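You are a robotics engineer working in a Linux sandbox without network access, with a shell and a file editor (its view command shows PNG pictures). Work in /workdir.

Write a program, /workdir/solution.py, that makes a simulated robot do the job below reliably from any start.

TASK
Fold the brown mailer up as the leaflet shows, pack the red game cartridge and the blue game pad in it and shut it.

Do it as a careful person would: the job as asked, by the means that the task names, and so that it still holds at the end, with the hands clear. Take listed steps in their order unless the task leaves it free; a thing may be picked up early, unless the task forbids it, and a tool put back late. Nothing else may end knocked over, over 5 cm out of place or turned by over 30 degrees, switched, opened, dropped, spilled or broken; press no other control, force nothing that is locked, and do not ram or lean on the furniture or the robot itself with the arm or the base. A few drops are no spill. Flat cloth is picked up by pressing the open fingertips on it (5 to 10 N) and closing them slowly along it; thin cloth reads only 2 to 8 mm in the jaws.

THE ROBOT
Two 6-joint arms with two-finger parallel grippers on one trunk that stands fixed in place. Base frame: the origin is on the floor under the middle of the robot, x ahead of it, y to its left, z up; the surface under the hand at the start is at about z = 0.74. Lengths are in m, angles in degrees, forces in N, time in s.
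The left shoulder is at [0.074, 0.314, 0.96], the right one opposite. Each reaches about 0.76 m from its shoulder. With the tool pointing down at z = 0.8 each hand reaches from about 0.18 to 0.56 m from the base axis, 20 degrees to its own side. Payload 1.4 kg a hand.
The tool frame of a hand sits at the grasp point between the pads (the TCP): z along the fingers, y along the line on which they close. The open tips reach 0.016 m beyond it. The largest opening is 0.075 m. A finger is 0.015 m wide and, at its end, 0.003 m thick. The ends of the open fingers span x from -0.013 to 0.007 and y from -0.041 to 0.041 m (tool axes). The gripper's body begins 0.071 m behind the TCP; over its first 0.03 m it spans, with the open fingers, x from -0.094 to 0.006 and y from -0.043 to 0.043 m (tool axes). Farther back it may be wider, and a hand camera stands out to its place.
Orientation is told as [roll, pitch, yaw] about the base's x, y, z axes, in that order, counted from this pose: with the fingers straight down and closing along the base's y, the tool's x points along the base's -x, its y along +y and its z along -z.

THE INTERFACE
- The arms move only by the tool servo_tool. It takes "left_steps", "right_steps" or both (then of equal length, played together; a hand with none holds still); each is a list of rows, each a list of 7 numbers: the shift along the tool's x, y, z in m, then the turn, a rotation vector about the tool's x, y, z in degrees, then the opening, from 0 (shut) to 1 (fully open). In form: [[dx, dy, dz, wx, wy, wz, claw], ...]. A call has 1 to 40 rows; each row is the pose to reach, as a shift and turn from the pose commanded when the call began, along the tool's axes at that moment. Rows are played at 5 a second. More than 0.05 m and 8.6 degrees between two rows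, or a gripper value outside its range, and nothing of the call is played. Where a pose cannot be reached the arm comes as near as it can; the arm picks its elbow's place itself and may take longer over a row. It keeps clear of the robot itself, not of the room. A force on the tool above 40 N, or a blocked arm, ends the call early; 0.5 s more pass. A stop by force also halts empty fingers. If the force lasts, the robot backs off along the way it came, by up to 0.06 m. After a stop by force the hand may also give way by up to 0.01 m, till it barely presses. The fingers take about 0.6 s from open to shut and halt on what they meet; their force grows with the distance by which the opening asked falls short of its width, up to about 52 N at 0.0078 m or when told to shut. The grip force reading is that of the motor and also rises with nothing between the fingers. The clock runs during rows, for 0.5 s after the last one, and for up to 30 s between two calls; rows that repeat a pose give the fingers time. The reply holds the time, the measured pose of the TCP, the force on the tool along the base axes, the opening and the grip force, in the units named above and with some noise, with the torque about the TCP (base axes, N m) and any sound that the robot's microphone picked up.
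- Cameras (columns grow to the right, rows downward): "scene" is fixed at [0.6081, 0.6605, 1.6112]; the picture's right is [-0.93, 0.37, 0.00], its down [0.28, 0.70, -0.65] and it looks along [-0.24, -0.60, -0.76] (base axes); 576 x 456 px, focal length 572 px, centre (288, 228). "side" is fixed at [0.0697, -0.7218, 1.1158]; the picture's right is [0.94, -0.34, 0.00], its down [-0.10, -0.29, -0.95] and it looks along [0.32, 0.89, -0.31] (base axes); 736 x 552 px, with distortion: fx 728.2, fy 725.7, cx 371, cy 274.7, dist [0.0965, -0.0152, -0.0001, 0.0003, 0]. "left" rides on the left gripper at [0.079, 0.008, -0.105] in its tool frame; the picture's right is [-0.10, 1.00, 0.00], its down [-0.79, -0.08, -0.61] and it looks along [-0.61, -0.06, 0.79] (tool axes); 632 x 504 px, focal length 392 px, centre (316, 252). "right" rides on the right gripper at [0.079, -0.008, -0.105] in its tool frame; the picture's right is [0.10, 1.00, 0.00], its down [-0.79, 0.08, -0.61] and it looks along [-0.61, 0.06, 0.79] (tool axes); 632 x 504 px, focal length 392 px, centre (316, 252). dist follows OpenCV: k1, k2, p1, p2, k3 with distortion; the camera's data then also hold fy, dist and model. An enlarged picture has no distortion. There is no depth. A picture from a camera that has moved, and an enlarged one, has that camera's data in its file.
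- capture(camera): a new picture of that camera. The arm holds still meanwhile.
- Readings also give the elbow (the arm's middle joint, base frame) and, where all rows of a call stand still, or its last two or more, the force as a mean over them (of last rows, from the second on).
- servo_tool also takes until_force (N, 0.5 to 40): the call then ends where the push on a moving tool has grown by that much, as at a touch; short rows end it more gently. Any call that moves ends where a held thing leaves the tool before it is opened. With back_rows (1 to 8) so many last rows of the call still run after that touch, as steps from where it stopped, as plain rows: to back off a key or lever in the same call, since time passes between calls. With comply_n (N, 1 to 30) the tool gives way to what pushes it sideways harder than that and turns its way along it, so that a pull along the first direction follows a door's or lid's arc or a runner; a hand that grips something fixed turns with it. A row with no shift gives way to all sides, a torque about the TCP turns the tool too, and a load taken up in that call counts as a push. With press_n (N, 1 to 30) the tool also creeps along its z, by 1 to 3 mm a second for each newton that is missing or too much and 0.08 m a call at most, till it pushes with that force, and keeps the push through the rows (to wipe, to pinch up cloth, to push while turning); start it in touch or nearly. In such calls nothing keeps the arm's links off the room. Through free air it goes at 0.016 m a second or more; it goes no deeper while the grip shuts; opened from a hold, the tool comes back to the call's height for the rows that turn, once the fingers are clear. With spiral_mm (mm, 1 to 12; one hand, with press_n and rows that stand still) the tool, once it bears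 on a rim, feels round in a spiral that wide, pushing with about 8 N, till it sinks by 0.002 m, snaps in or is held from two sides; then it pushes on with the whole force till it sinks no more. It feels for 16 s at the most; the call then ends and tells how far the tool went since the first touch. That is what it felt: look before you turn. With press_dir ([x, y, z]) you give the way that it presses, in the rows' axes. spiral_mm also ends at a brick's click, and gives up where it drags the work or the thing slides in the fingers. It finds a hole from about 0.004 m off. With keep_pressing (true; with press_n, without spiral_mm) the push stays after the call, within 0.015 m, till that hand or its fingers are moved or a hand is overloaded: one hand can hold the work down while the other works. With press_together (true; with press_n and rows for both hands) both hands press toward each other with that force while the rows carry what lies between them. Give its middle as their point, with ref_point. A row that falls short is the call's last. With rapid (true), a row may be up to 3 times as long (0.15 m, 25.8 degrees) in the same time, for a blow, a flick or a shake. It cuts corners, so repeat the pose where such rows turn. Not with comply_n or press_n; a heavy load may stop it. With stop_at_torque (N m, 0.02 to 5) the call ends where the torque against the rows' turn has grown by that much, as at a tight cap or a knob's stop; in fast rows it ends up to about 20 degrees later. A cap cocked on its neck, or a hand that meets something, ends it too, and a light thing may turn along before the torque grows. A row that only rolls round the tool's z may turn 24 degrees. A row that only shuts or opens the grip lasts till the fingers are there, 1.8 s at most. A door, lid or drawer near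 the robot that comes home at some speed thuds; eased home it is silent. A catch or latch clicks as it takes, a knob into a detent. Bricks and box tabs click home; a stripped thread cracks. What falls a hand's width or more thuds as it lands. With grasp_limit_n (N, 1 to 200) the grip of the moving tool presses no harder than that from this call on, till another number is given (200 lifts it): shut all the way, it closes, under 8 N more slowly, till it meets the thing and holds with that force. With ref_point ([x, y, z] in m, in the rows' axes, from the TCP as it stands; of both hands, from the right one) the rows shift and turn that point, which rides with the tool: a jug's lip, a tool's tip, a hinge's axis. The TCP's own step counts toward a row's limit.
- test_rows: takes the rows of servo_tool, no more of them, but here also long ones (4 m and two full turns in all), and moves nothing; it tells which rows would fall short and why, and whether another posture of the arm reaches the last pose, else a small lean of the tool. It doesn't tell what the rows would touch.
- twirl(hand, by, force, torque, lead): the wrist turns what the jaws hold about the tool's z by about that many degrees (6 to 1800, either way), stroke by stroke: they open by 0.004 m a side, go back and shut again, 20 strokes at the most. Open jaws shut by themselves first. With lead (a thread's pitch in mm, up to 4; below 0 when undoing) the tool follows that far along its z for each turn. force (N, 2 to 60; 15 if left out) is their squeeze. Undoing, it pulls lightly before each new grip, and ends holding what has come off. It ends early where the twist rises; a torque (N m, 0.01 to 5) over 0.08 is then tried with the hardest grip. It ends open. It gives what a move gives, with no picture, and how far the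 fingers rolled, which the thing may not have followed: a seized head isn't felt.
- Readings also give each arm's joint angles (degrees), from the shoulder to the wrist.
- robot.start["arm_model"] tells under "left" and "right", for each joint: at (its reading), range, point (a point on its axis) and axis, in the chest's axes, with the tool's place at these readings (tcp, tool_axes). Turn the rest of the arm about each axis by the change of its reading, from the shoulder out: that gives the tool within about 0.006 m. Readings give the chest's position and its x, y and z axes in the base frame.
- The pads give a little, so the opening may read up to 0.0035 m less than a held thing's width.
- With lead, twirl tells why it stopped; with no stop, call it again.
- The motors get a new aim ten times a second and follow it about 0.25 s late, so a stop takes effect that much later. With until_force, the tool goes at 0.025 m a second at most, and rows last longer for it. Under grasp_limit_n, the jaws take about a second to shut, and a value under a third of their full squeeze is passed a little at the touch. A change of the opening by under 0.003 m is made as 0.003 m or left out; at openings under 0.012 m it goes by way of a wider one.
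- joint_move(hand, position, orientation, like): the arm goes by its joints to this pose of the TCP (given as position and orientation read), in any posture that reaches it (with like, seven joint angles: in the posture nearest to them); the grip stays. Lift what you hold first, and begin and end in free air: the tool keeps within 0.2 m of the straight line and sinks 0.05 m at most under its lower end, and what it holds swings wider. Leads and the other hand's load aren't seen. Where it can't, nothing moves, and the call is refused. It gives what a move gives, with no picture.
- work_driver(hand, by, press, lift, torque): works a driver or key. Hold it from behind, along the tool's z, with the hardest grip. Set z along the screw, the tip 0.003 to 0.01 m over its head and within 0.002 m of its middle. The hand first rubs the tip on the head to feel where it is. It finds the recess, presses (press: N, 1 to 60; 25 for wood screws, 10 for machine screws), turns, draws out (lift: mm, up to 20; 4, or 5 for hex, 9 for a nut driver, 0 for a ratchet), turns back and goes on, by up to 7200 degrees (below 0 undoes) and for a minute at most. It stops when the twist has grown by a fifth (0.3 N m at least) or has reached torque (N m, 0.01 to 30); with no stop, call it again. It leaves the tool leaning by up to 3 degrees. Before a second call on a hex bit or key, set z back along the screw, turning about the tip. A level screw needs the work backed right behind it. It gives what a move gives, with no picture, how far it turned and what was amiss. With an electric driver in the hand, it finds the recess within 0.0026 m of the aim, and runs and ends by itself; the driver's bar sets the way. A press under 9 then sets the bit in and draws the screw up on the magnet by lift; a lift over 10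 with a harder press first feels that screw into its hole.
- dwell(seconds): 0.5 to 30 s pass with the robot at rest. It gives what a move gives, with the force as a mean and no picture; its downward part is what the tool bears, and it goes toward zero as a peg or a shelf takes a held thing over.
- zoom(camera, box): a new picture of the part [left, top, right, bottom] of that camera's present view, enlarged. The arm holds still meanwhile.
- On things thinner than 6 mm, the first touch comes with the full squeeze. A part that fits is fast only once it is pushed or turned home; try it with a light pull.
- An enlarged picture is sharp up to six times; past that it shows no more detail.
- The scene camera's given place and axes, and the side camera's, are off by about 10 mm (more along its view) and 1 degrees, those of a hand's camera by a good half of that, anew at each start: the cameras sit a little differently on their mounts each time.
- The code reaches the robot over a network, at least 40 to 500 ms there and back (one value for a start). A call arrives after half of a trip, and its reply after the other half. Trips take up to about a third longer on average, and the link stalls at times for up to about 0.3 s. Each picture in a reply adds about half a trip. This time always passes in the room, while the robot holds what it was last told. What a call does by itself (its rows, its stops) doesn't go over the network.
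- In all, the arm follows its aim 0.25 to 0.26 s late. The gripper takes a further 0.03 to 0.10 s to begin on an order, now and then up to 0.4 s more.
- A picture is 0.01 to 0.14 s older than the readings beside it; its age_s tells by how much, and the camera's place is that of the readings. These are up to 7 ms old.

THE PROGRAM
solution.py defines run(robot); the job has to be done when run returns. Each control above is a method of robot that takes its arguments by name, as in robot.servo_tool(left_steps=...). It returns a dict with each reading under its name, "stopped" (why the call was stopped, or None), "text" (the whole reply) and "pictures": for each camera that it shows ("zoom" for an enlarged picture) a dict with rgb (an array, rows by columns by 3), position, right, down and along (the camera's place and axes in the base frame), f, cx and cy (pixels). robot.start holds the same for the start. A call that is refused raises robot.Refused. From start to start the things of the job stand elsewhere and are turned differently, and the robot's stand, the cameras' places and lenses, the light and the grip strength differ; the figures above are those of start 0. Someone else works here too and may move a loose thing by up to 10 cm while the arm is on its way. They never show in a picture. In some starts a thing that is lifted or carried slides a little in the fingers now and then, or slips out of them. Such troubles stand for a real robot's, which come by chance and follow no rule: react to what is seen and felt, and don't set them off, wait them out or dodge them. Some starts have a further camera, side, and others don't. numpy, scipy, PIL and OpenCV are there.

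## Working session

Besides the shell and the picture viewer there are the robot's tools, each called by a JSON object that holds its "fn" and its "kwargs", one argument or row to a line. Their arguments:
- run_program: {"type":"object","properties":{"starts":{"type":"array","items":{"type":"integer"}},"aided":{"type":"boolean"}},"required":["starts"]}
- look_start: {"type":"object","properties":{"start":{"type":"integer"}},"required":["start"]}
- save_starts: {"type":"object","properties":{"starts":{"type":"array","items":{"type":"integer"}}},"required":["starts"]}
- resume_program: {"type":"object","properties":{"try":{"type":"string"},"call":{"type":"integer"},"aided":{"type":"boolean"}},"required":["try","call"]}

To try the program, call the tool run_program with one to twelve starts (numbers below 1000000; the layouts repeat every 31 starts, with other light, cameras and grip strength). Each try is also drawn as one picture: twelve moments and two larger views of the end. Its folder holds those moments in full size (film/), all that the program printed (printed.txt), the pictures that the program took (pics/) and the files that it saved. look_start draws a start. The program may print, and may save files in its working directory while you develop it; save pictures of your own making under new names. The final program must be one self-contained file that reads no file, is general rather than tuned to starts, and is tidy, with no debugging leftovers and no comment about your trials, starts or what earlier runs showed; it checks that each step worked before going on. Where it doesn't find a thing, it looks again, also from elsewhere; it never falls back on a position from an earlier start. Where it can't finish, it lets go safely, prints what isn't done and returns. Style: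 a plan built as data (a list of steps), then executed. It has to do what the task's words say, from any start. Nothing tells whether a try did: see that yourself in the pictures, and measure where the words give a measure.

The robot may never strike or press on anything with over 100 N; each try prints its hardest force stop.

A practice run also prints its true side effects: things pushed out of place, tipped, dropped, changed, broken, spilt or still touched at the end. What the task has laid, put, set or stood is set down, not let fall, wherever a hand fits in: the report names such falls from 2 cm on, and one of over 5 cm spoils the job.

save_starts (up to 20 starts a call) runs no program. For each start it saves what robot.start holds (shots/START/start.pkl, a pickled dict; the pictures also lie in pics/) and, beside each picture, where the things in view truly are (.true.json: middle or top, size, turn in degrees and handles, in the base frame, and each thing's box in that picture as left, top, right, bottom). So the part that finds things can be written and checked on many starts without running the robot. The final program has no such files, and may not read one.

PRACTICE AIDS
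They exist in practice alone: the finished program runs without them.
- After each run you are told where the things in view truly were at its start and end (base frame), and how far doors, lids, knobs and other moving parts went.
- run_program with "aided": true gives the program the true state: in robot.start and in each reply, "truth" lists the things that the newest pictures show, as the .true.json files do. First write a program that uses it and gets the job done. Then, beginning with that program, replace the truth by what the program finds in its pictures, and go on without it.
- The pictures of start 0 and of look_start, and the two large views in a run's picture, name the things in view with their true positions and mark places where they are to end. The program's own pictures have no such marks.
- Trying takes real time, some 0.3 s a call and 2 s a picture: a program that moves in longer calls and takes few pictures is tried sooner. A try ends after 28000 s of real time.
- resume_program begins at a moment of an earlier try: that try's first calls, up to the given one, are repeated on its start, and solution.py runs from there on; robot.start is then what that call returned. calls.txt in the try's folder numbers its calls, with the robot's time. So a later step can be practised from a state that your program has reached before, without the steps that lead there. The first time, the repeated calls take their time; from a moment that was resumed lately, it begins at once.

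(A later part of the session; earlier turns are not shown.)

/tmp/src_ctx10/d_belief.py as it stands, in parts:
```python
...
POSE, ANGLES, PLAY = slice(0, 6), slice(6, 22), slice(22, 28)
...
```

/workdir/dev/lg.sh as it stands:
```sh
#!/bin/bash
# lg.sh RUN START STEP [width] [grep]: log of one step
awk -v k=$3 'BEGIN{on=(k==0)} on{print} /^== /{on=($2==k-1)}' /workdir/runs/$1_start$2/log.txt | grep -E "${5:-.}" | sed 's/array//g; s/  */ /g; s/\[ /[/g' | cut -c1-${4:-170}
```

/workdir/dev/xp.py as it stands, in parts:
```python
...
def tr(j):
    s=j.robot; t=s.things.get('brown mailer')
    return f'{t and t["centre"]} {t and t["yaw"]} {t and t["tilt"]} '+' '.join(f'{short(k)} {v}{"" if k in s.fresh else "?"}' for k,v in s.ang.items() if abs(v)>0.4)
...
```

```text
truly, parts that move: brown mailer right inner wall turns from 90 (shut) to 0 (open) degrees: -0 at the start, -0.1 to 109.7 on the way, 91.5 at the end; brown mailer left inner wall turns from 90 (shut) to 0 (open) degrees: -0 at the start, -0 to 110.1 on the way, 92.8 at the end; brown mailer right wall top turns from 90 (shut) to 0 (open) degrees: -0 at the start, -0.2 to 98.9 on the way, 87.8 at the end; brown mailer left wall top turns from 90 (shut) to 0 (open) degrees: -0 at the start, -0 to 99.1 on the way, 86.5 at the end; brown mailer right back ear turns from 90 (shut) to 0 (open) degrees: 0 at the start, 0 to 135.1 on the way, 89.4 at the end; brown mailer right lid wing turns from 90 (shut) to 0 (open) degrees: 0 at the start, -0.3 to 163.8 on the way, 32.9 at the end; brown mailer right outer wall turns from 90 (shut) to 0 (open) degrees: -0 at the start, -0 to 90.4 on the way, 89.5 at the end; brown mailer left front ear turns from 90 (shut) to 0 (open) degrees: -0 at the start, -47.7 to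 143.4 on the way, 89.4 at the end
solution.py:376: RuntimeWarning: invalid value encountered in scalar divide
  self.last = covered, score(pose) / (mask * abs(card)).sum(), score(pose) / mask.sum()  # dev
FAILED shut the lid: Trouble('the right hand cannot reach [477.  10. 7 21

start 68: the program ran to its end; ended at 1045 s after 504 calls; force stops 0; side effects: none; picture: runs/057_start68/film.png
truly, at the start (base frame, m): brown mailer middle [0.382, -0.158, 0.741], turned -97.0 degrees; red game cartridge middle [0.489, 0.054, 0.748], turned 25.0 degrees; brown mailer inside top [0.386, -0.158, 0.743], turned -97.0 degrees; blue game pad middle [0.473, -0.368, 0.748], turned -60.0 degrees; brown mailer right front ear middle [0.293, -0.249, 0.741], turned to -0.0 degrees (shut 90.0, open 0.0); brown mailer right wall top middle [0.364, -0.301, 0.741], turned to -0.0 degrees (shut 90.0, open 0.0); brown mailer right inner wall middle [0.36, -0.333, 0.741], turned to -0.0 degrees (shut 90.0, open 0.0); brown mailer right outer wall middle [0.368, -0.269, 0.741], turned to -0.0 degrees (shut 90.0, open 0.0); brown mailer front wall middle [0.305, -0.148, 0.741], turned to 0.0 degrees (shut 90.0, open 0.0); brown mailer right back ear middle [0.445, -0.267, 0.741], turned to 0.0 degrees (shut 90.0, open 0.0); brown mailer back wall middle [0.459, -0.167, 0.741], turned to -0.0 degrees (shut 90.0, open 0.0); folded yellow t-shirt middle [0.536, 0.625, 0.771], turned -89.0 degrees; folded yellow t-shirt middle [0.528, 0.617, 0.75], turned -91.0 degrees; brown mailer left front ear middle [0.318, -0.048, 0.741], turned to -0.0 degrees (shut 90.0, open 0.0); brown mailer right lid wing middle [0.524, -0.269, 0.741], turned to 0.0 degrees (shut 90.0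, open 0.0); brown mailer left outer wall middle [0.395, -0.046, 0.741], turned to -0.0 degrees (shut 90.0, open 0.0)
truly, at the end (base frame, m): brown mailer middle [0.396, 0.002, 0.741], turned -84.0 degrees; red game cartridge middle [0.408, -0.003, 0.751], turned 6.0 degrees; brown mailer inside top [0.4, 0.002, 0.743], turned -84.0 degrees; blue game pad middle [0.394, 0.004, 0.767], turned 8.0 degrees; brown mailer left wall top middle [0.388, 0.082, 0.8], turned to 87.5 degrees (shut 90.0, open 0.0); brown mailer left front ear middle [0.36, 0.079, 0.769], turned to 89.4 degrees (shut 90.0, open 0.0); brown mailer right wall top middle [0.404, -0.078, 0.799], turned to 91.4 degrees (shut 90.0, open 0.0); brown mailer left outer wall middle [0.388, 0.085, 0.771], turned to 89.5 degrees (shut 90.0, open 0.0); brown mailer right front ear middle [0.376, -0.081, 0.769], turned to 89.4 degrees (shut 90.0, open 0.0); brown mailer left inner wall middle [0.388, 0.078, 0.772], turned to 91.7 degrees (shut 90.0, open 0.0); brown mailer left lid wing middle [0.39, 0.071, 0.776], turned to 96.7 degrees (shut 90.0, open 0.0); brown mailer right outer wall middle [0.404, -0.081, 0.771], turned to 89.5 degrees (shut 90.0, open 0.0); brown mailer left back ear middle [0.415, 0.084, 0.769], turned to 89.4 degrees (shut 90.0, open 0.0); brown mailer right inner wall middle [0.403, -0.074, 0.771], turned to 87.9 degrees (shut 90.0, open 0.0); brown mailer right lid wing middle [0.404, -0.069, 0.776], turned to 93.1 degrees (shut 90.0, open 0.0); brown mailer right back ear middle [0.431, -0.075, 0.769], turned to 89.4 degrees (shut 90.0, open 0.0)
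truly, parts that move: brown mailer right front ear turns from 90 (shut) to 0 (open) degrees: -0 at the start, -46.9 to 147.9 on the way, 89.4 at the end; brown mailer right wall top turns from 90 (shut) to 0 (open) degrees: -0 at the start, -0 to 99.4 on the way, 91.4 at the end; brown mailer right inner wall turns from 90 (shut) to 0 (open) degrees: -0 at the start, -0 to 110.9 on the way, 87.9 at the end; brown mailer right outer wall turns from 90 (shut) to 0 (open) degrees: -0 at the start, -0 to 90.4 on the way, 89.5 at the end; brown mailer front wall turns from 90 (shut) to 0 (open) degrees: 0 at the start, 0 to 153.2 on the way, 89.1 at the end; brown mailer right back ear turns from 90 (shut) to 0 (open) degrees: 0 at the start, 0 to 145.1 on the way, 89.4 at the end; brown mailer back wall turns from 90 (shut) to 0 (open) degrees: -0 at the start, -0 to 128.6 on the way, 91.3 at the end; brown mailer left front ear turns from 90 (shut) to 0 (open) degrees: -0 at the start, -46.9 to 141.3 on the way, 89.4 at the end
ok 22

start 70: the program ran to its end; ended at 1170 s after 539 calls; force stops 0; side effects: none; picture: runs/057_start70/film.png
truly, at the start (base frame, m): brown mailer middle [0.386, -0.126, 0.741], turned -73.0 degrees; red game cartridge middle [0.391, 0.191, 0.748], turned 139.0 degrees; brown mailer inside top [0.39, -0.124, 0.743], turned -73.0 degrees; blue game pad middle [0.445, -0.384, 0.748], turned 74.0 degrees; brown mailer left inner wall middle [0.333, 0.043, 0.741], turned to -0.0 degrees (shut 90.0, open 0.0); brown mailer left wall top middle [0.342, 0.013, 0.741], turned to -0.0 degrees (shut 90.0, open 0.0); brown mailer left front ear middle [0.282, -0.052, 0.741], turned to -0.0 degrees (shut 90.0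, open 0.0); brown mailer left outer wall middle [0.352, -0.018, 0.741], turned to -0.0 degrees (shut 90.0, open 0.0); brown mailer right front ear middle [0.343, -0.245, 0.741], turned to -0.0 degrees (shut 90.0, open 0.0); brown mailer left back ear middle [0.428, -0.006, 0.741], turned to 0.0 degrees (shut 90.0, open 0.0); brown mailer right outer wall middle [0.42, -0.233, 0.741], turned to -0.0 degrees (shut 90.0, open 0.0); brown mailer right wall top middle [0.429, -0.264, 0.741], turned to -0.0 degrees (shut 90.0, open 0.0); brown mailer right inner wall middle [0.439, -0.294, 0.741], turned to -0.0 degrees (shut 90.0, open 0.0); brown mailer front wall middle [0.312, -0.149, 0.741], turned to 0.0 degrees (shut 90.0, open 0.0); brown mailer right back ear middle [0.489, -0.199, 0.741], turned to 0.0 degrees (shut 90.0, open 0.0); brown mailer back wall middle [0.46, -0.102, 0.741], turned to -0.0 degrees (shut 90.0, open 0.0)
truly, at the end (base frame, m): brown mailer middle [0.4, -0.002, 0.741], turned -86.0 degrees; red game cartridge middle [0.414, -0.009, 0.751], turned 3.0 degrees; brown mailer inside top [0.404, -0.002, 0.743], turned -86.0 degrees; blue game pad middle [0.4, 0.002, 0.767], turned -173.0 degrees; brown mailer left wall top middle [0.394, 0.078, 0.799], turned to 91.8 degrees (shut 90.0, open 0.0); brown mailer right wall top middle [0.406, -0.082, 0.799], turned to 92.7 degrees (shut 90.0, open 0.0); brown mailer left front ear middle [0.366, 0.075, 0.769], turned to 89.4 degrees (shut 90.0, open 0.0); brown mailer left outer wall middle [0.394, 0.081, 0.771], turned to 89.5 degrees (shut 90.0, open 0.0); brown mailer right front ear middle [0.378, -0.084, 0.769], turned to 89.4 degrees (shut 90.0, open 0.0); brown mailer left inner wall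 middle [0.395, 0.074, 0.771], turned to 87.5 degrees (shut 90.0, open 0.0); brown mailer right outer wall middle [0.406, -0.086, 0.771], turned to 89.5 degrees (shut 90.0, open 0.0); brown mailer left lid wing middle [0.396, 0.068, 0.776], turned to 94.7 degrees (shut 90.0, open 0.0); brown mailer left back ear middle [0.421, 0.079, 0.769], turned to 89.4 degrees (shut 90.0, open 0.0); brown mailer right inner wall middle [0.406, -0.079, 0.771], turned to 86.6 degrees (shut 90.0, open 0.0); brown mailer right lid wing middle [0.407, -0.072, 0.776], turned to 96.8 degrees (shut 90.0, open 0.0); brown mailer right back ear middle [0.433, -0.08, 0.769], turned to 89.4 degrees (shut 90.0, open 0.0)
truly, parts that move: brown mailer left inner wall turns from 90 (shut) to 0 (open) degrees: -0 at the start, -0 to 109.9 on the way, 87.5 at the end; brown mailer left wall top turns from 90 (shut) to 0 (open) degrees: -0 at the start, -0 to 99.2 on the way, 91.8 at the end; brown mailer left front ear turns from 90 (shut) to 0 (open) degrees: -0 at the start, -47.7 to 143.7 on the way, 89.4 at the end; brown mailer left outer wall turns from 90 (shut) to 0 (open) degrees: -0 at the start, -0 to 90.4 on the way, 89.5 at the end; brown mailer right front ear turns from 90 (shut) to 0 (open) degrees: -0 at the start, -47.7 to 151.9 on the way, 89.4 at the end; brown mailer left back ear turns from 90 (shut) to 0 (open) degrees: 0 at the start, -12.3 to 150.6 on the way, 89.4 at the end; brown mailer right outer wall turns from 90 (shut) to 0 (open) degrees: -0 at the start, -0 to 90.4 on the way, 89.5 at the end; brown mailer right wall top turns from 90 (shut) to 0 (open) degrees: -0 at the start, -0 to 99.3 on the way, 92.7 at the end
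ok 22

start 72: the program ran to its end; ended at 346 s after 171 calls; force stops 2, the hardest at 40 N; side effects: none; picture: runs/057_start72/film.png
truly, at the start (base frame, m): brown mailer middle [0.366, 0.061, 0.741], turned -113.0 degrees; red game cartridge middle [0.536, 0.424, 0.748], turned -152.0 degrees; brown mailer inside top [0.37, 0.059, 0.743], turned -113.0 degrees; blue game pad middle [0.47, -0.206, 0.748], turned -80.0 degrees; brown mailer left front ear middle [0.335, 0.184, 0.741], turned to -0.0 degrees (shut 90.0, open 0.0); brown mailer front wall middle [0.295, 0.091, 0.741], turned to 0.0 degrees (shut 90.0, open 0.0); brown mailer left outer wall middle [0.41, 0.165, 0.741], turned to -0.0 degrees (shut 90.0, open 0.0); brown mailer left wall top middle [0.423, 0.194, 0.741], turned to -0.0 degrees (shut 90.0, open 0.0); brown mailer left inner wall middle [0.435, 0.223, 0.741], turned to -0.0 degrees (shut 90.0, open 0.0); brown mailer right front ear middle [0.256, -0.002, 0.741], turned to -0.0 degrees (shut 90.0, open 0.0); brown mailer left back ear middle [0.476, 0.124, 0.741], turned to 0.0 degrees (shut 90.0, open 0.0); brown mailer back wall middle [0.438, 0.03, 0.741], turned to -0.0 degrees (shut 90.0, open 0.0); brown mailer right outer wall middle [0.322, -0.043, 0.741], turned to -0.0 degrees (shut 90.0, open 0.0); brown mailer right wall top middle [0.31, -0.072, 0.741], turned to -0.0 degrees (shut 90.0, open 0.0); brown mailer right back ear middle [0.397, -0.062, 0.741], turned to 0.0 degrees (shut 90.0, open 0.0); brown mailer right inner wall middle [0.297, -0.101, 0.741], turned to -0.0 degrees (shut 90.0, open 0.0)
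truly, at the end (base frame, m): brown mailer middle [0.367, -0.004, 0.742], turned -174.0 degrees; red game cartridge middle [0.536, 0.424, 0.748], turned -152.0 degrees; brown mailer inside top [0.368, -0.008, 0.743], turned -174.0 degrees; blue game pad middle [0.47, -0.331, 0.748], turned -87.0 degrees; brown mailer front wall middle [0.358, 0.073, 0.742], turned to -0.0 degrees (shut 90.0, open 0.0); brown mailer left front ear middle [0.459, 0.084, 0.742], turned to 0.1 degrees (shut 90.0, open 0.0); brown mailer right front ear middle [0.258, 0.061, 0.742], turned to 0.1 degrees (shut 90.0, open 0.0); brown mailer left outer wall middle [0.479, 0.009, 0.742], turned to 0.7 degrees (shut 90.0, open 0.0); brown mailer tuck flap middle [0.392, -0.226, 0.754], turned to 28.5 degrees (shut 90.0, open 0.0); brown mailer right outer wall middle [0.255, -0.017, 0.742], turned to 0.3 degrees (shut 90.0, open 0.0); brown mailer left wall top middle [0.511, 0.012, 0.742], turned to 0.0 degrees (shut 90.0, open 0.0); brown mailer right lid wing middle [0.292, -0.168, 0.742], turned to 0.2 degrees (shut 90.0, open 0.0); brown mailer right wall top middle [0.223, -0.02, 0.742], turned to -0.2 degrees (shut 90.0, open 0.0); brown mailer left inner wall middle [0.542, 0.016, 0.743], turned to -0.0 degrees (shut 90.0, open 0.0); brown mailer back wall middle [0.376, -0.082, 0.742], turned to 0.1 degrees (shut 90.0, open 0.0); brown mailer lid middle [0.385, -0.157, 0.742], turned to -0.2 degrees (shut 90.0, open 0.0)
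truly, parts that move: brown mailer left front ear turns from 90 (shut) to 0 (open) degrees: -0 at the start, -0.1 to 0.1 on the way, 0.1 at the end; brown mailer front wall turns from 90 (shut) to 0 (open) degrees: 0 at the start, -0.2 to 0.3 on the way, -0 at the end; brown mailer left outer wall turns from 90 (shut) to 0 (open) degrees: -0 at the start, -0 to 0.9 on the way, 0.7 at the end; brown mailer left wall top turns from 90 (shut) to 0 (open) degrees: -0 at the start, -0 to 0.2 on the way, 0 at the end; brown mailer left inner wall turns from 90 (shut) to 0 (open) degrees: -0 at the start, -0 to -0 on the way, -0 at the end; brown mailer right front ear turns from 90 (shut) to 0 (open) degrees: -0 at the start, -0 to 0.1 on the way, 0.1 at the end; brown mailer left back ear turns from 90 (shut) to 0 (open) degrees: 0 at the start, 0 to 0.7 on the way, 0.7 at the end; brown mailer back wall turns from 90 (shut) to 0 (open) degrees: -0 at the start, -0.1 to 0.2 on the way, 0.1 at the end
FAILED raise the front wall: Trouble('the front stands at 0 degrees') 5

start 74: the program ran to its end; ended at 1117 s after 510 calls; force stops 0; side effects: none; picture: runs/057_start74/film.png
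truly, at the start (base frame, m): brown mailer middle [0.408, -0.032, 0.741], turned -56.0 degrees; red game cartridge middle [0.471, 0.296, 0.748], turned -180.0 degrees; brown mailer inside top [0.411, -0.03, 0.743], turned -56.0 degrees; blue game pad middle [0.378, -0.27, 0.748], turned 61.0 degrees; brown mailer front wall middle [0.344, -0.076, 0.741], turned to 0.0 degrees (shut 90.0, open 0.0); brown mailer right front ear middle [0.402, -0.158, 0.741], turned to -0.0 degrees (shut 90.0, open 0.0); brown mailer left front ear middle [0.287, 0.009, 0.741], turned to -0.0 degrees (shut 90.0, open 0.0); brown mailer right outer wall middle [0.471, -0.125, 0.741], turned to -0.0 degrees (shut 90.0, open 0.0); brown mailer left inner wall middle [0.308, 0.114, 0.741], turned to -0.0 degrees (shut 90.0, open 0.0); brown mailer left wall top middle [0.326, 0.088, 0.741], turned to -0.0 degrees (shut 90.0, open 0.0); brown mailer left outer wall middle [0.344, 0.061, 0.741], turned to -0.0 degrees (shut 90.0, open 0.0); brown mailer right wall top middle [0.489, -0.151, 0.741], turned to -0.0 degrees (shut 90.0, open 0.0); brown mailer right inner wall middle [0.507, -0.177, 0.741], turned to -0.0 degrees (shut 90.0, open 0.0); brown mailer back wall middle [0.472, 0.012, 0.741], turned to -0.0 degrees (shut 90.0, open 0.0); brown mailer left back ear middle [0.414, 0.095, 0.741], turned to 0.0 degrees (shut 90.0, open 0.0); brown mailer right back ear middle [0.528, -0.072, 0.741], turned to 0.0 degrees (shut 90.0, open 0.0)
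truly, at the end (base frame, m): brown mailer middle [0.397, -0.006, 0.741], turned -85.0 degrees; red game cartridge middle [0.408, -0.012, 0.751], turned -176.0 degrees; brown mailer inside top [0.401, -0.006, 0.743], turned -85.0 degrees; blue game pad middle [0.397, -0.005, 0.767], turned -173.0 degrees; brown mailer left wall top middle [0.39, 0.074, 0.8], turned to 85.3 degrees (shut 90.0, open 0.0); brown mailer right wall top middle [0.404, -0.086, 0.8], turned to 90.0 degrees (shut 90.0, open 0.0); brown mailer right front ear middle [0.376, -0.089, 0.769], turned to 89.4 degrees (shut 90.0, open 0.0); brown mailer left front ear middle [0.362, 0.071, 0.769], turned to 89.4 degrees (shut 90.0, open 0.0); brown mailer left outer wall middle [0.389, 0.077, 0.771], turned to 89.5 degrees (shut 90.0, open 0.0); brown mailer right outer wall middle [0.404, -0.09, 0.771], turned to 89.5 degrees (shut 90.0, open 0.0); brown mailer left inner wall middle [0.39, 0.07, 0.772], turned to 94.0 degrees (shut 90.0, open 0.0); brown mailer right inner wall middle [0.404, -0.082, 0.771], turned to 89.3 degrees (shut 90.0, open 0.0); brown mailer left lid wing middle [0.392, 0.064, 0.776], turned to 93.4 degrees (shut 90.0, open 0.0); brown mailer right lid wing middle [0.404, -0.076, 0.776], turned to 95.9 degrees (shut 90.0, open 0.0); brown mailer left back ear middle [0.417, 0.076, 0.769], turned to 89.4 degrees (shut 90.0, open 0.0); brown mailer right back ear middle [0.431, -0.084, 0.769], turned to 89.4 degrees (shut 90.0, open 0.0)
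truly, parts that move: brown mailer front wall turns from 90 (shut) to 0 (open) degrees: 0 at the start, 0 to 152.9 on the way, 89.1 at the end; brown mailer right front ear turns from 90 (shut) to 0 (open) degrees: -0 at the start, -45.7 to 144.3 on the way, 89.4 at the end; brown mailer left front ear turns from 90 (shut) to 0 (open) degrees: -0 at the start, -45.7 to 150.6 on the way, 89.4 at the end; brown mailer right outer wall turns from 90 (shut) to 0 (open) degrees: -0 at the start, -0 to 90.4 on the way, 89.5 at the end; brown mailer left inner wall turns from 90 (shut) to 0 (open) degrees: -0 at the start, -0 to 110.4 on the way, 94 at the end; brown mailer left wall top turns from 90 (shut) to 0 (open) degrees: -0 at the start, -0 to 99.1 on the way, 85.3 at the end; brown mailer left outer wall turns from 90 (shut) to 0 (open) degrees: -0 at the start, -1.6 to 90.4 on the way, 89.5 at the end; brown mailer right wall top turns from 90 (shut) to 0 (open) degrees: -0 at the start, -0 to 98.9 on the way, 90 at the end
ok 22

start 76: the program ran to its end; ended at 1210 s after 503 calls; force stops 0; side effects: none; picture: runs/057_start76/film.png
truly, at the start (base frame, m): brown mailer middle [0.462, -0.084, 0.741], turned 61.0 degrees; red game cartridge middle [0.561, 0.222, 0.748], turned 108.0 degrees; brown mailer inside top [0.459, -0.082, 0.743], turned 61.0 degrees; blue game pad middle [0.631, -0.135, 0.748], turned -43.0 degrees; brown mailer left back ear middle [0.346, -0.135, 0.741], turned to 0.0 degrees (shut 90.0, open 0.0); brown mailer left lid wing middle [0.282, -0.09, 0.741], turned to 0.0 degrees (shut 90.0, open 0.0); brown mailer back wall middle [0.394, -0.046, 0.741], turned to -0.0 degrees (shut 90.0, open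 0.0); brown mailer lid middle [0.327, -0.009, 0.741], turned to -0.0 degrees (shut 90.0, open 0.0); brown mailer left outer wall middle [0.408, -0.182, 0.741], turned to -0.0 degrees (shut 90.0, open 0.0); brown mailer left wall top middle [0.392, -0.211, 0.741], turned to -0.0 degrees (shut 90.0, open 0.0); brown mailer left inner wall middle [0.377, -0.238, 0.741], turned to -0.0 degrees (shut 90.0, open 0.0); brown mailer tuck flap middle [0.264, 0.026, 0.741], turned to -0.0 degrees (shut 90.0, open 0.0); brown mailer left front ear middle [0.48, -0.21, 0.741], turned to -0.0 degrees (shut 90.0, open 0.0); brown mailer right lid wing middle [0.372, 0.072, 0.741], turned to 0.0 degrees (shut 90.0, open 0.0); brown mailer right back ear middle [0.444, 0.042, 0.741], turned to 0.0 degrees (shut 90.0, open 0.0); brown mailer front wall middle [0.53, -0.122, 0.741], turned to 0.0 degrees (shut 90.0, open 0.0)
truly, at the end (base frame, m): brown mailer middle [0.4, -0.008, 0.741], turned -85.0 degrees; red game cartridge middle [0.41, -0.014, 0.751], turned 6.0 degrees; brown mailer inside top [0.404, -0.008, 0.743], turned -85.0 degrees; blue game pad middle [0.401, -0.007, 0.767], turned 6.0 degrees; brown mailer left wall top middle [0.393, 0.072, 0.8], turned to 87.2 degrees (shut 90.0, open 0.0); brown mailer right wall top middle [0.407, -0.088, 0.8], turned to 83.9 degrees (shut 90.0, open 0.0); brown mailer right front ear middle [0.379, -0.091, 0.769], turned to 89.4 degrees (shut 90.0, open 0.0); brown mailer left front ear middle [0.365, 0.069, 0.769], turned to 89.4 degrees (shut 90.0, open 0.0); brown mailer left outer wall middle [0.393, 0.075, 0.771], turned to 89.5 degrees (shut 90.0, open 0.0); brown mailer right outer wall middle [0.407, -0.092, 0.771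], turned to 89.5 degrees (shut 90.0, open 0.0); brown mailer left inner wall middle [0.394, 0.068, 0.772], turned to 92.1 degrees (shut 90.0, open 0.0); brown mailer right inner wall middle [0.407, -0.085, 0.772], turned to 95.4 degrees (shut 90.0, open 0.0); brown mailer left lid wing middle [0.396, 0.062, 0.776], turned to 93.2 degrees (shut 90.0, open 0.0); brown mailer right lid wing middle [0.408, -0.078, 0.776], turned to 95.4 degrees (shut 90.0, open 0.0); brown mailer left back ear middle [0.42, 0.074, 0.769], turned to 89.4 degrees (shut 90.0, open 0.0); brown mailer right back ear middle [0.434, -0.086, 0.769], turned to 89.4 degrees (shut 90.0, open 0.0)
truly, parts that move: brown mailer left back ear turns from 90 (shut) to 0 (open) degrees: 0 at the start, -11.5 to 137.2 on the way, 89.4 at the end; brown mailer left lid wing turns from 90 (shut) to 0 (open) degrees: 0 at the start, 0 to 157.9 on the way, 93.2 at the end; brown mailer back wall turns from 90 (shut) to 0 (open) degrees: -0 at the start, -0 to 129 on the way, 91.3 at the end; brown mailer lid turns from 90 (shut) to 0 (open) degrees: -0 at the start, -4.6 to 91.5 on the way, 91.5 at the end; brown mailer left outer wall turns from 90 (shut) to 0 (open) degrees: -0 at the start, -6.9 to 90.1 on the way, 89.5 at the end; brown mailer left wall top turns from 90 (shut) to 0 (open) degrees: -0 at the start, -0.1 to 98.9 on the way, 87.2 at the end; brown mailer left inner wall turns from 90 (shut) to 0 (open) degrees: -0 at the start, -0.1 to 111.2 on the way, 92.1 at the end; brown mailer tuck flap turns from 90 (shut) to 0 (open) degrees: -0 at the start, -0 to 119.7 on the way, 88.1 at the end
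ok 22

start 77: the program ran to its end; ended at 1069 s after 518 calls; force stops 0; side effects: none; picture: runs/057_start77/film.png
truly, at the start (base frame, m): brown mailer middle [0.458, 0.041, 0.741], turned -47.0 degrees; red game cartridge middle [0.392, 0.278, 0.748], turned -147.0 degrees; brown mailer inside top [0.461, 0.043, 0.743], turned -47.0 degrees; blue game pad middle [0.337, -0.156, 0.748], turned 176.0 degrees; brown mailer left inner wall middle [0.337, 0.169, 0.741], turned to -0.0 degrees (shut 90.0, open 0.0); brown mailer left wall top middle [0.359, 0.146, 0.741], turned to -0.0 degrees (shut 90.0, open 0.0); brown mailer left outer wall middle [0.381, 0.122, 0.741], turned to -0.0 degrees (shut 90.0, open 0.0); brown mailer left back ear middle [0.444, 0.167, 0.741], turned to 0.0 degrees (shut 90.0, open 0.0); brown mailer left front ear middle [0.333, 0.062, 0.741], turned to -0.0 degrees (shut 90.0, open 0.0); brown mailer front wall middle [0.402, -0.013, 0.741], turned to 0.0 degrees (shut 90.0, open 0.0); brown mailer left lid wing middle [0.507, 0.214, 0.741], turned to 0.0 degrees (shut 90.0, open 0.0); brown mailer right front ear middle [0.472, -0.086, 0.741], turned to -0.0 degrees (shut 90.0, open 0.0); brown mailer back wall middle [0.515, 0.094, 0.741], turned to -0.0 degrees (shut 90.0, open 0.0); brown mailer lid middle [0.571, 0.147, 0.741], turned to -0.0 degrees (shut 90.0, open 0.0); brown mailer right outer wall middle [0.536, -0.041, 0.741], turned to -0.0 degrees (shut 90.0, open 0.0); brown mailer right wall top middle [0.558, -0.065, 0.741], turned to -0.0 degrees (shut 90.0, open 0.0)
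truly, at the end (base frame, m): brown mailer middle [0.401, -0.001, 0.741], turned -87.0 degrees; red game cartridge middle [0.413, -0.007, 0.751], turned -177.0 degrees; brown mailer inside top [0.405, -0.001, 0.743], turned -87.0 degrees; blue game pad middle [0.4, 0.001, 0.767], turned -173.0 degrees; brown mailer left wall top middle [0.396, 0.079, 0.8], turned to 88.8 degrees (shut 90.0, open 0.0); brown mailer left front ear middle [0.368, 0.077, 0.769], turned to 89.4 degrees (shut 90.0, open 0.0); brown mailer left outer wall middle [0.396, 0.082, 0.771], turned to 89.5 degrees (shut 90.0, open 0.0); brown mailer right wall top middle [0.406, -0.082, 0.8], turned to 86.9 degrees (shut 90.0, open 0.0); brown mailer right front ear middle [0.378, -0.083, 0.769], turned to 89.4 degrees (shut 90.0, open 0.0); brown mailer left inner wall middle [0.397, 0.075, 0.771], turned to 90.5 degrees (shut 90.0, open 0.0); brown mailer left lid wing middle [0.398, 0.067, 0.776], turned to 98.9 degrees (shut 90.0, open 0.0); brown mailer left back ear middle [0.423, 0.08, 0.769], turned to 89.4 degrees (shut 90.0, open 0.0); brown mailer right outer wall middle [0.406, -0.085, 0.771], turned to 89.5 degrees (shut 90.0, open 0.0); brown mailer right inner wall middle [0.406, -0.078, 0.772], turned to 92.4 degrees (shut 90.0, open 0.0); brown mailer right lid wing middle [0.406, -0.07, 0.776], turned to 98.7 degrees (shut 90.0, open 0.0); brown mailer right back ear middle [0.433, -0.08, 0.769], turned to 89.4 degrees (shut 90.0, open 0.0)
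truly, parts that move: brown mailer left inner wall turns from 90 (shut) to 0 (open) degrees: -0 at the start, -0 to 110.5 on the way, 90.5 at the end; brown mailer left wall top turns from 90 (shut) to 0 (open) degrees: -0 at the start, -0.1 to 99.1 on the way, 88.8 at the end; brown mailer left outer wall turns from 90 (shut) to 0 (open) degrees: -0 at the start, -0 to 90.3 on the way, 89.5 at the end; brown mailer left back ear turns from 90 (shut) to 0 (open) degrees: 0 at the start, -10.9 to 125.1 on the way, 89.4 at the end; brown mailer left front ear turns from 90 (shut) to 0 (open) degrees: -0 at the start, -46.5 to 153.8 on the way, 89.4 at the end; brown mailer front wall turns from 90 (shut) to 0 (open) degrees: 0 at the start, 0 to 153.1 on the way, 89.1 at the end; brown mailer left lid wing turns from 90 (shut) to 0 (open) degrees: 0 at the start, -0.2 to 167.9 on the way, 98.9 at the end; brown mailer right front ear turns from 90 (shut) to 0 (open) degrees: -0 at the start, -46.5 to 150.1 on the way, 89.4 at the end
ok 22

start 80: the program ran to its end; ended at 1095 s after 510 calls; force stops 0; side effects: none; picture: runs/057_start80/film.png
truly, at the start (base frame, m): brown mailer middle [0.394, 0.001, 0.741], turned -91.0 degrees; red game cartridge middle [0.526, 0.338, 0.748], turned 53.0 degrees; brown mailer inside top [0.398, 0.001, 0.743], turned -91.0 degrees; blue game pad middle [0.473, -0.292, 0.748], turned 65.0 degrees; brown mailer left front ear middle [0.319, 0.103, 0.741], turned to -0.0 degrees (shut 90.0, open 0.0); brown mailer left wall top middle [0.396, 0.145, 0.741], turned to -0.0 degrees (shut 90.0, open 0.0); brown mailer left outer wall middle [0.395, 0.113, 0.741], turned to -0.0 degrees (shut 90.0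, open 0.0); brown mailer left inner wall middle [0.396, 0.177, 0.741], turned to -0.0 degrees (shut 90.0, open 0.0); brown mailer front wall middle [0.317, 0.001, 0.741], turned to 0.0 degrees (shut 90.0, open 0.0); brown mailer left back ear middle [0.472, 0.101, 0.741], turned to 0.0 degrees (shut 90.0, open 0.0); brown mailer right front ear middle [0.317, -0.1, 0.741], turned to -0.0 degrees (shut 90.0, open 0.0); brown mailer back wall middle [0.472, 0.0, 0.741], turned to -0.0 degrees (shut 90.0, open 0.0); brown mailer right outer wall middle [0.393, -0.112, 0.741], turned to -0.0 degrees (shut 90.0, open 0.0); brown mailer right wall top middle [0.393, -0.144, 0.741], turned to -0.0 degrees (shut 90.0, open 0.0); brown mailer right inner wall middle [0.392, -0.176, 0.741], turned to -0.0 degrees (shut 90.0, open 0.0); brown mailer left lid wing middle [0.55, 0.092, 0.741], turned to 0.0 degrees (shut 90.0, open 0.0)
truly, at the end (base frame, m): brown mailer middle [0.394, 0.0, 0.741], turned -84.0 degrees; red game cartridge middle [0.403, -0.006, 0.751], turned 5.0 degrees; brown mailer inside top [0.398, 0.0, 0.743], turned -84.0 degrees; blue game pad middle [0.393, 0.004, 0.767], turned -173.0 degrees; brown mailer left wall top middle [0.386, 0.08, 0.799], turned to 92.6 degrees (shut 90.0, open 0.0); brown mailer left outer wall middle [0.386, 0.083, 0.771], turned to 89.5 degrees (shut 90.0, open 0.0); brown mailer left front ear middle [0.358, 0.077, 0.769], turned to 89.4 degrees (shut 90.0, open 0.0); brown mailer right wall top middle [0.402, -0.08, 0.799], turned to 92.1 degrees (shut 90.0, open 0.0); brown mailer right front ear middle [0.374, -0.083, 0.769], turned to 89.4 degrees (shut 90.0, open 0.0); brown mailer left inner wall middle [0.386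, 0.076, 0.771], turned to 86.7 degrees (shut 90.0, open 0.0); brown mailer left lid wing middle [0.388, 0.069, 0.776], turned to 96.3 degrees (shut 90.0, open 0.0); brown mailer left back ear middle [0.413, 0.082, 0.769], turned to 89.4 degrees (shut 90.0, open 0.0); brown mailer right outer wall middle [0.402, -0.083, 0.771], turned to 89.5 degrees (shut 90.0, open 0.0); brown mailer right inner wall middle [0.401, -0.076, 0.771], turned to 87.2 degrees (shut 90.0, open 0.0); brown mailer right lid wing middle [0.402, -0.068, 0.776], turned to 98.6 degrees (shut 90.0, open 0.0); brown mailer right back ear middle [0.429, -0.077, 0.769], turned to 89.4 degrees (shut 90.0, open 0.0)
truly, parts that move: brown mailer left front ear turns from 90 (shut) to 0 (open) degrees: -0 at the start, -47.3 to 146.4 on the way, 89.4 at the end; brown mailer left wall top turns from 90 (shut) to 0 (open) degrees: -0 at the start, -5.5 to 99.2 on the way, 92.6 at the end; brown mailer left outer wall turns from 90 (shut) to 0 (open) degrees: -0 at the start, -1.1 to 90.4 on the way, 89.5 at the end; brown mailer left inner wall turns from 90 (shut) to 0 (open) degrees: -0 at the start, -5.6 to 111.8 on the way, 86.7 at the end; brown mailer front wall turns from 90 (shut) to 0 (open) degrees: 0 at the start, 0 to 153.4 on the way, 89.1 at the end; brown mailer left back ear turns from 90 (shut) to 0 (open) degrees: 0 at the start, -9.9 to 129.5 on the way, 89.4 at the end; brown mailer right front ear turns from 90 (shut) to 0 (open) degrees: -0 at the start, -47.3 to 148.5 on the way, 89.4 at the end; brown mailer back wall turns from 90 (shut) to 0 (open) degrees: -0 at the start, -0.1 to 128.7 on the way, 91.3 at the end
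ok 22

start 81: the program ran to its end; ended at 1115 s after 497 calls; force stops 0; side effects: none; picture: runs/057_start81/film.png
truly, at the start (base frame, m): brown mailer middle [0.414, -0.121, 0.741], turned 15.0 degrees; red game cartridge middle [0.396, 0.212, 0.748], turned -127.0 degrees; brown mailer inside top [0.413, -0.117, 0.743], turned 15.0 degrees; blue game pad middle [0.356, -0.405, 0.748], turned 168.0 degrees; brown mailer left lid wing middle [0.284, 0.005, 0.741], turned to 0.0 degrees (shut 90.0, open 0.0); brown mailer left back ear middle [0.296, -0.073, 0.741], turned to 0.0 degrees (shut 90.0, open 0.0); brown mailer lid middle [0.374, 0.029, 0.741], turned to -0.0 degrees (shut 90.0, open 0.0); brown mailer tuck flap middle [0.355, 0.099, 0.741], turned to -0.0 degrees (shut 90.0, open 0.0); brown mailer back wall middle [0.394, -0.045, 0.741], turned to -0.0 degrees (shut 90.0, open 0.0); brown mailer left outer wall middle [0.305, -0.15, 0.741], turned to -0.0 degrees (shut 90.0, open 0.0); brown mailer left wall top middle [0.274, -0.158, 0.741], turned to -0.0 degrees (shut 90.0, open 0.0); brown mailer left inner wall middle [0.243, -0.166, 0.741], turned to -0.0 degrees (shut 90.0, open 0.0); brown mailer right lid wing middle [0.464, 0.052, 0.741], turned to 0.0 degrees (shut 90.0, open 0.0); brown mailer right back ear middle [0.492, -0.021, 0.741], turned to 0.0 degrees (shut 90.0, open 0.0); brown mailer left front ear middle [0.336, -0.221, 0.741], turned to -0.0 degrees (shut 90.0, open 0.0); brown mailer front wall middle [0.434, -0.196, 0.741], turned to 0.0 degrees (shut 90.0, open 0.0)
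truly, at the end (base frame, m): brown mailer middle [0.36, -0.199, 0.741], turned 36.0 degrees; red game cartridge middle [0.35, -0.182, 0.751], turned -54.0 degrees; brown mailer inside top [0.358, -0.196, 0.743], turned 36.0 degrees; blue game pad middle [0.348, -0.182, 0.767], turned 124.0 degrees; brown mailer right lid wing middle [0.401, -0.138, 0.846], turned to 98.8 degrees (shut 90.0, open 0.0); brown mailer lid middle [0.333, -0.161, 0.847], turned to 0.6 degrees (shut 90.0, open 0.0); brown mailer tuck flap middle [0.346, -0.18, 0.907], turned to 57.6 degrees (shut 90.0, open 0.0); brown mailer left lid wing middle [0.287, -0.219, 0.846], turned to 93.7 degrees (shut 90.0, open 0.0); brown mailer right wall top middle [0.425, -0.152, 0.799], turned to 93.9 degrees (shut 90.0, open 0.0); brown mailer back wall middle [0.332, -0.159, 0.771], turned to 90.9 degrees (shut 90.0, open 0.0); brown mailer right back ear middle [0.409, -0.13, 0.769], turned to 89.4 degrees (shut 90.0, open 0.0); brown mailer left wall top middle [0.295, -0.246, 0.8], turned to 81.2 degrees (shut 90.0, open 0.0); brown mailer right inner wall middle [0.422, -0.155, 0.771], turned to 85.3 degrees (shut 90.0, open 0.0); brown mailer right outer wall middle [0.428, -0.15, 0.771], turned to 89.5 degrees (shut 90.0, open 0.0); brown mailer left front ear middle [0.311, -0.268, 0.769], turned to 89.4 degrees (shut 90.0, open 0.0); brown mailer left outer wall middle [0.292, -0.247, 0.771], turned to 89.6 degrees (shut 90.0, open 0.0)
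truly, parts that move: brown mailer left lid wing turns from 90 (shut) to 0 (open) degrees: 0 at the start, 0 to 165.5 on the way, 93.7 at the end; brown mailer left back ear turns from 90 (shut) to 0 (open) degrees: 0 at the start, -11.4 to 128.1 on the way, 89.4 at the end; brown mailer lid turns from 90 (shut) to 0 (open) degrees: -0 at the start, -13.1 to 12.5 on the way, 0.6 at the end; brown mailer tuck flap turns from 90 (shut) to 0 (open) degrees: -0 at the start, -0 to 112.7 on the way, 57.6 at the end; brown mailer back wall turns from 90 (shut) to 0 (open) degrees: -0 at the start, -0.1 to 128.9 on the way, 90.9 at the end; brown mailer left outer wall turns from 90 (shut) to 0 (open) degrees: -0 at the start, -0 to 90.4 on the way, 89.6 at the end; brown mailer left wall top turns from 90 (shut) to 0 (open) degrees: -0 at the start, -0 to 99.2 on the way, 81.2 at the end; brown mailer left inner wall turns from 90 (shut) to 0 (open) degrees: -0 at the start, -0 to 110.5 on the way, 98 at the end
FAILED shut the lid: Trouble('the left hand cannot reach [ 367. -222.  21

start 82: the program ran to its end; ended at 419 s after 190 calls; force stops 1, the hardest at 40 N; side effects: none; picture: runs/057_start82/film.png
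truly, at the start (base frame, m): brown mailer middle [0.368, 0.044, 0.741], turned 68.0 degrees; red game cartridge middle [0.555, 0.196, 0.748], turned -163.0 degrees; brown mailer inside top [0.365, 0.046, 0.743], turned 68.0 degrees; blue game pad middle [0.42, -0.369, 0.748], turned -49.0 degrees; brown mailer right lid wing middle [0.26, 0.188, 0.741], turned to 0.0 degrees (shut 90.0, open 0.0); brown mailer right back ear middle [0.335, 0.167, 0.741], turned to 0.0 degrees (shut 90.0, open 0.0); brown mailer right inner wall middle [0.434, 0.208, 0.741], turned to -0.0 degrees (shut 90.0, open 0.0); brown mailer right wall top middle [0.423, 0.179, 0.741], turned to -0.0 degrees (shut 90.0, open 0.0); brown mailer left inner wall middle [0.302, -0.119, 0.741], turned to -0.0 degrees (shut 90.0, open 0.0); brown mailer right outer wall middle [0.41, 0.149, 0.741], turned to -0.0 degrees (shut 90.0, open 0.0); brown mailer tuck flap middle [0.158, 0.129, 0.741], turned to -0.0 degrees (shut 90.0, open 0.0); folded yellow t-shirt middle [0.536, 0.725, 0.771], turned -89.0 degrees; folded yellow t-shirt middle [0.528, 0.717, 0.75], turned -91.0 degrees; brown mailer left wall top middle [0.314, -0.09, 0.741], turned to -0.0 degrees (shut 90.0, open 0.0); brown mailer lid middle [0.225, 0.102, 0.741], turned to -0.0 degrees (shut 90.0, open 0.0)
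truly, at the end (base frame, m): brown mailer middle [0.377, 0.008, 0.742], turned 3.0 degrees; red game cartridge middle [0.523, 0.356, 0.748], turned -87.0 degrees; brown mailer inside top [0.377, 0.012, 0.743], turned 3.0 degrees; blue game pad middle [0.42, -0.369, 0.748], turned -49.0 degrees; brown mailer front wall middle [0.382, -0.069, 0.742], turned to -0.0 degrees (shut 90.0, open 0.0); brown mailer right front ear middle [0.483, -0.062, 0.742], turned to 0.1 degrees (shut 90.0, open 0.0); brown mailer left front ear middle [0.281, -0.074, 0.742], turned to 0.0 degrees (shut 90.0, open 0.0); brown mailer right outer wall middle [0.49, 0.015, 0.742], turned to 0.4 degrees (shut 90.0, open 0.0); brown mailer left outer wall middle [0.265, 0.002, 0.742], turned to 0.4 degrees (shut 90.0, open 0.0); brown mailer tuck flap middle [0.365, 0.233, 0.753], turned to 26.0 degrees (shut 90.0, open 0.0); brown mailer right wall top middle [0.522, 0.017, 0.742], turned to 0.0 degrees (shut 90.0, open 0.0); brown mailer left wall top middle [0.233, 0.0, 0.742], turned to -0.1 degrees (shut 90.0, open 0.0); brown mailer right inner wall middle [0.553, 0.018, 0.742], turned to 0.0 degrees (shut 90.0, open 0.0); brown mailer back wall middle [0.373, 0.086, 0.742], turned to 0.0 degrees (shut 90.0, open 0.0); brown mailer left inner wall middle [0.201, -0.002, 0.742], turned to -0.1 degrees (shut 90.0, open 0.0); brown mailer left lid wing middle [0.276, 0.157, 0.742], turned to 0.2 degrees (shut 90.0, open 0.0)
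truly, parts that move: brown mailer right lid wing turns from 90 (shut) to 0 (open) degrees: 0 at the start, 0 to 0.1 on the way, 0.1 at the end; brown mailer right back ear turns from 90 (shut) to 0 (open) degrees: 0 at the start, -0.1 to 0.6 on the way, 0.5 at the end; brown mailer right inner wall turns from 90 (shut) to 0 (open) degrees: -0 at the start, -0 to 0.1 on the way, 0 at the end; brown mailer right wall top turns from 90 (shut) to 0 (open) degrees: -0 at the start, -0 to 0.1 on the way, 0 at the end; brown mailer left inner wall turns from 90 (shut) to 0 (open) degrees: -0 at the start, -0.1 to -0 on the way, -0.1 at the end; brown mailer right outer wall turns from 90 (shut) to 0 (open) degrees: -0 at the start, -0 to 0.6 on the way, 0.4 at the end; brown mailer tuck flap turns from 90 (shut) to 0 (open) degrees: -0 at the start, -0 to 53.3 on the way, 26 at the end; brown mailer left wall top turns from 90 (shut) to 0 (open) degrees: -0 at the start, -0.1 to -0 on the way, -0.1 at the end
FAILED raise the front wall: Trouble('the front stands at 1 degrees') 5
```

```bash
cd /workdir; cat > dev/tr.sh <<'EOF'
#!/bin/bash
# tr.sh RUN: troubles per start
for d in /workdir/runs/$1_start*; do echo "-- ${d##*start}: shifted $(grep -c shifted $d/log.txt) poorfit $(grep -cE 'q0\.[0-5]|q0\.6[0-4]? ' $d/log.txt) POSE $(grep -c 'POSE!' $d/log.txt)"; grep -E "^[a-z]|leant|out of reach|thud|crack" $d/log.txt | sed "s/ (the readings.*//; s/approached as far.*(row//" | cut -c1-${2:-120} | uniq; done
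EOF
chmod +x dev/tr.sh; dev/tr.sh 057; echo; grep -h "slide" runs/057_start*/log.txt | awk '{print $3,$5}' | sort | uniq -c; grep -h "slide 0 7.7 0" runs/057_start*/log.txt | awk '{printf "%s ",$7}'
```

```text
-- 63: shifted 6 poorfit 1 POSE 0
-- 65: shifted 12 poorfit 18 POSE 0
-- 67: shifted 17 poorfit 28 POSE 8
raise the front wall: stopped in row 8 (right hand): the force on the tool passed its limit at 40 N
pack the pad: the blue game pad is not in the fingers
shut the lid: the right hand cannot reach [479.  23. 792.]
shut the lid: the right hand cannot reach [480.  24. 792.]
   TEXT 900 ['left hand out of reach,  6: the arm would meet the other arm; short by 0.011 m and 6.0 degrees)']
shut the lid: the right hand cannot reach [477.  10. 795.]
-- 68: shifted 5 poorfit 0 POSE 0
-- 70: shifted 7 poorfit 1 POSE 1
pack the pad: the fingers came down on the blue game pad
shut the lid: no free way for the right hand
-- 72: shifted 2 poorfit 0 POSE 0
raise the front wall: stopped in row 8 (right hand): the force on the tool passed its limit at 40 N
raise the front wall: the front stands at 0 degrees
-- 74: shifted 4 poorfit 0 POSE 0
-- 76: shifted 3 poorfit 1 POSE 0
clear the cartridge away: the fingers came down on the red game cartridge
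-- 77: shifted 3 poorfit 2 POSE 0
pack the pad: the blue game pad is not in the fingers
-- 80: shifted 2 poorfit 1 POSE 0
raise the front wall: the front stands at 1 degrees
-- 81: shifted 6 poorfit 4 POSE 1
shut the lid: the left hand cannot reach [ 363. -131.  859.]
shut the lid: the left hand cannot reach [ 351. -198.  852.]
shut the lid: the left hand cannot reach [ 367. -222.  871.]
-- 82: shifted 4 poorfit 0 POSE 0
raise the front wall: stopped in row 10 (left hand): the force on the tool passed its limit at 40 N
raise the front wall: the front stands at 1 degrees

     19 0 0
     19 0 11
     16 0 18
     11 1 0
     11 1 11
      4 1 18
      4 2 0
      4 2 11
      3 2 18
g30.2 g31.9 g12.0 g26.7 g33.1 g11.0 g35.4 g20.3 g20.6 g8.7 g19.9 g34.9 g12.7 g34.6 g13.1 g9.3 g35.8 g14.3 g21.4 
```

```bash
cd /workdir; for s in 72 82; do echo "--- $s"; dev/lg.sh 057 $s 5 135 | head -44; done
```

```text
--- 72
 see#102 r q1.0 d[-1.9 0.7 0.3] e[-1. -6.8 -1.9]
 see#107 l q0.99 d[-0.6 -1.5 0.1] e[-1.6 -7.3 -1.9]
 #109 seat r56 b-2 y-0 Fr-9.8 Ft-4.8 op30.7 | fla 28.9
 TEXT 110 ['stopped in row 8 (right hand): the force on the tool passed its limit at 40 N (the readings are from after the stop); the c
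raise the front wall: stopped in row 8 (right hand): the force on the tool passed its limit at 40 N (the readings are from after the st
 see#118 l q0.97 d[0.1 -4.4 1. ] e[-2.4 -7.7 -1.8] fro -1>0~0.6(0.0)
 see#120 l q1.0 d[0.1 -0.2 0.1] e[-2.3 -7.9 -1.7] fro 0>0~0.5(0.0)
 see#124 r q1.0 d[0.8 0.2 0.1] e[-1.5 -7.7 -1.6]
 see#130 l q1.0 d[-0.2 0.4 0.1] e[-1.7 -7.3 -1.5]
 #132 seat r58 b-2 y0 Fr-9.8 Ft-5.1 op30.7 | x 365 y 2 yaw -174
 TEXT 133 ['stopped in row 8 (right hand): the force on the tool passed its limit at 40 N (the readings are from after the stop); the c
raise the front wall: stopped in row 8 (right hand): the force on the tool passed its limit at 40 N (the readings are from after the st
 see#141 l q0.97 d[1.1 -6.6 0.6] e[-2.5 -7.9 -1.8] fro 0>0~0.6(0.0)
 see#143 l q1.0 d[0.3 -0.5 0. ] e[-2.3 -8.4 -1.8] fro 0>0~0.5(0.0)
 see#149 r q1.0 d[0.1 -0.3 0. ] e[-2.2 -8.7 -1.8]
 see#156 l q1.0 d[0.4 0.7 0.1] e[-1.7 -7.9 -1.7]
 #158 seat r21 b134 y-21 Fr-1.7 Ft-1.5 op30.0 | x 367 y -4 yaw -173
 #159 lift r85 b129 y-25 Fr-1.5 Ft-1.9 op30.0 | 
 #160 again r24 b32 y-12 Fr3.4 Ft-0.6 op30.0 | 
 #161 sweep 23 r38 b84 y-12 Fr2.8 Ft-4.0 op30.0 | 
 #162 sweep 106 r56 b117 y-5 Fr-1.2 Ft-3.6 op30.0 | 
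 see#169 l q1.0 d[0.6 0.4 -0.1] e[-1.2 -7.5 -0.8] fro 66>1~0.7(-0.0)
 see#171 l q0.98 d[-0. 0.2 0. ] e[-1.2 -7.3 -0.8] fro 1>0~0.4(-0.0)
raise the front wall: the front stands at 0 degrees
END FAILED raise the front wall: Trouble('the front stands at 0 degrees') 5 [367. -4. -174.] fla 28
--- 82
 see#112 l q1.0 d[-1.8 -2.4 0.2] e[-10.8 -10.2 -1.9]
 shifted
 see#114 l q1.0 d[-0.7 -0.6 -0.1] e[-11.6 -10.8 -1.9]
 see#119 r q1.0 d[0.7 -0.1 0.3] e[-10.9 -10.9 -1.6]
 #121 seat r59 b-1 y-1 Fr-10.4 Ft-5.3 op29.9 | fla 26.2
 TEXT 122 ['stopped in row 10 (left hand): the force on the tool passed its limit at 40 N (the readings are from after the stop); the c
raise the front wall: stopped in row 10 (left hand): the force on the tool passed its limit at 40 N (the readings are from after the st
 see#130 r q0.98 d[0.8 2.3 -0.1] e[-11.1 -11.6 -1.7] fro -1>1~0.6(-0.2)
 see#132 r q0.99 d[-0.3 0.4 -0.1] e[-11.4 -11.2 -1.7] fro 1>1~0.5(-0.2)
 see#137 l q0.98 d[0. 0.2 -0. ] e[-11.4 -11. -1.8]
 see#142 r q1.0 d[0.1 -0.5 0.3] e[-11.2 -11.5 -1.5]
 #144 seat r10 b107 y18 Fr-1.7 Ft-0.5 op29.6 | x 377 y 10
 #145 lift r71 b127 y21 Fr-1.3 Ft-1.2 op29.6 | 
 #146 again r27 b24 y12 Fr2.0 Ft-0.9 op29.6 | 
 #147 sweep 23 r36 b72 y14 Fr2.0 Ft-2.2 op29.6 | 
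 #148 sweep 94 r47 b102 y4 Fr0.1 Ft-2.4 op29.6 | 
 #149 sweep 112 r55 b120 y4 Fr-1.7 Ft-2.1 op29.6 | 
 see#156 r q1.0 d[-0.5 -2.5 0. ] e[-12.7 -13. -1.4] fro 68>-2~1.5(-0.0)
 see#158 r q0.99 d[0.6 -0.2 -0.1] e[-12.1 -13.2 -1.6] fro -2>1~0.5(-0.0)
raise the front wall: the front stands at 1 degrees
 see#161 r q0.99 d[-0.7 2. 0. ] e[-12.8 -11.2 -1.5] fro 1>0~0.6(-0.0)
 see#163 r q0.99 d[-0.1 0.2 -0.1] e[-12.9 -11. -1.6] fro 0>1~0.5(-0.0)
 see#169 l q0.98 d[0.8 0.2 0.1] e[-12.1 -10.8 -1.5]
 see#174 r q1.0 d[-0.2 -0.7 0.1] e[-12.3 -12.5 -1.4]
 #176 seat r9 b112 y18 Fr-1.3 Ft-1.1 op29.6 | x 378 y 9
 #177 lift r73 b127 y22 Fr-1.5 Ft-0.8 op29.6 | 
 #178 again r27 b24 y11 Fr2.0 Ft-0.8 op29.6 | 
 #179 sweep 23 r36 b72 y15 Fr2.0 Ft-2.0 op29.6 | 
 #180 sweep 94 r49 b103 y3 Fr-0.4 Ft-2.1 op29.6 | 
 #181 sweep 112 r55 b118 y5 Fr-1.6 Ft-1.6 op29.6 | 
 see#188 r q1.0 d[-0.9 -2.5 -0.2] e[-12.2 -13. -1.6] fro 67>-2~1.4(-0.0)
 see#190 r q0.98 d[0.4 -0.1 -0.1] e[-11.9 -13. -1.6] fro -2>1~0.5(-0.0)
raise the front wall: the front stands at 1 degrees
END FAILED raise the front wall: Trouble('the front stands at 1 degrees') 5 [377. 8. 3.] fla 26
```

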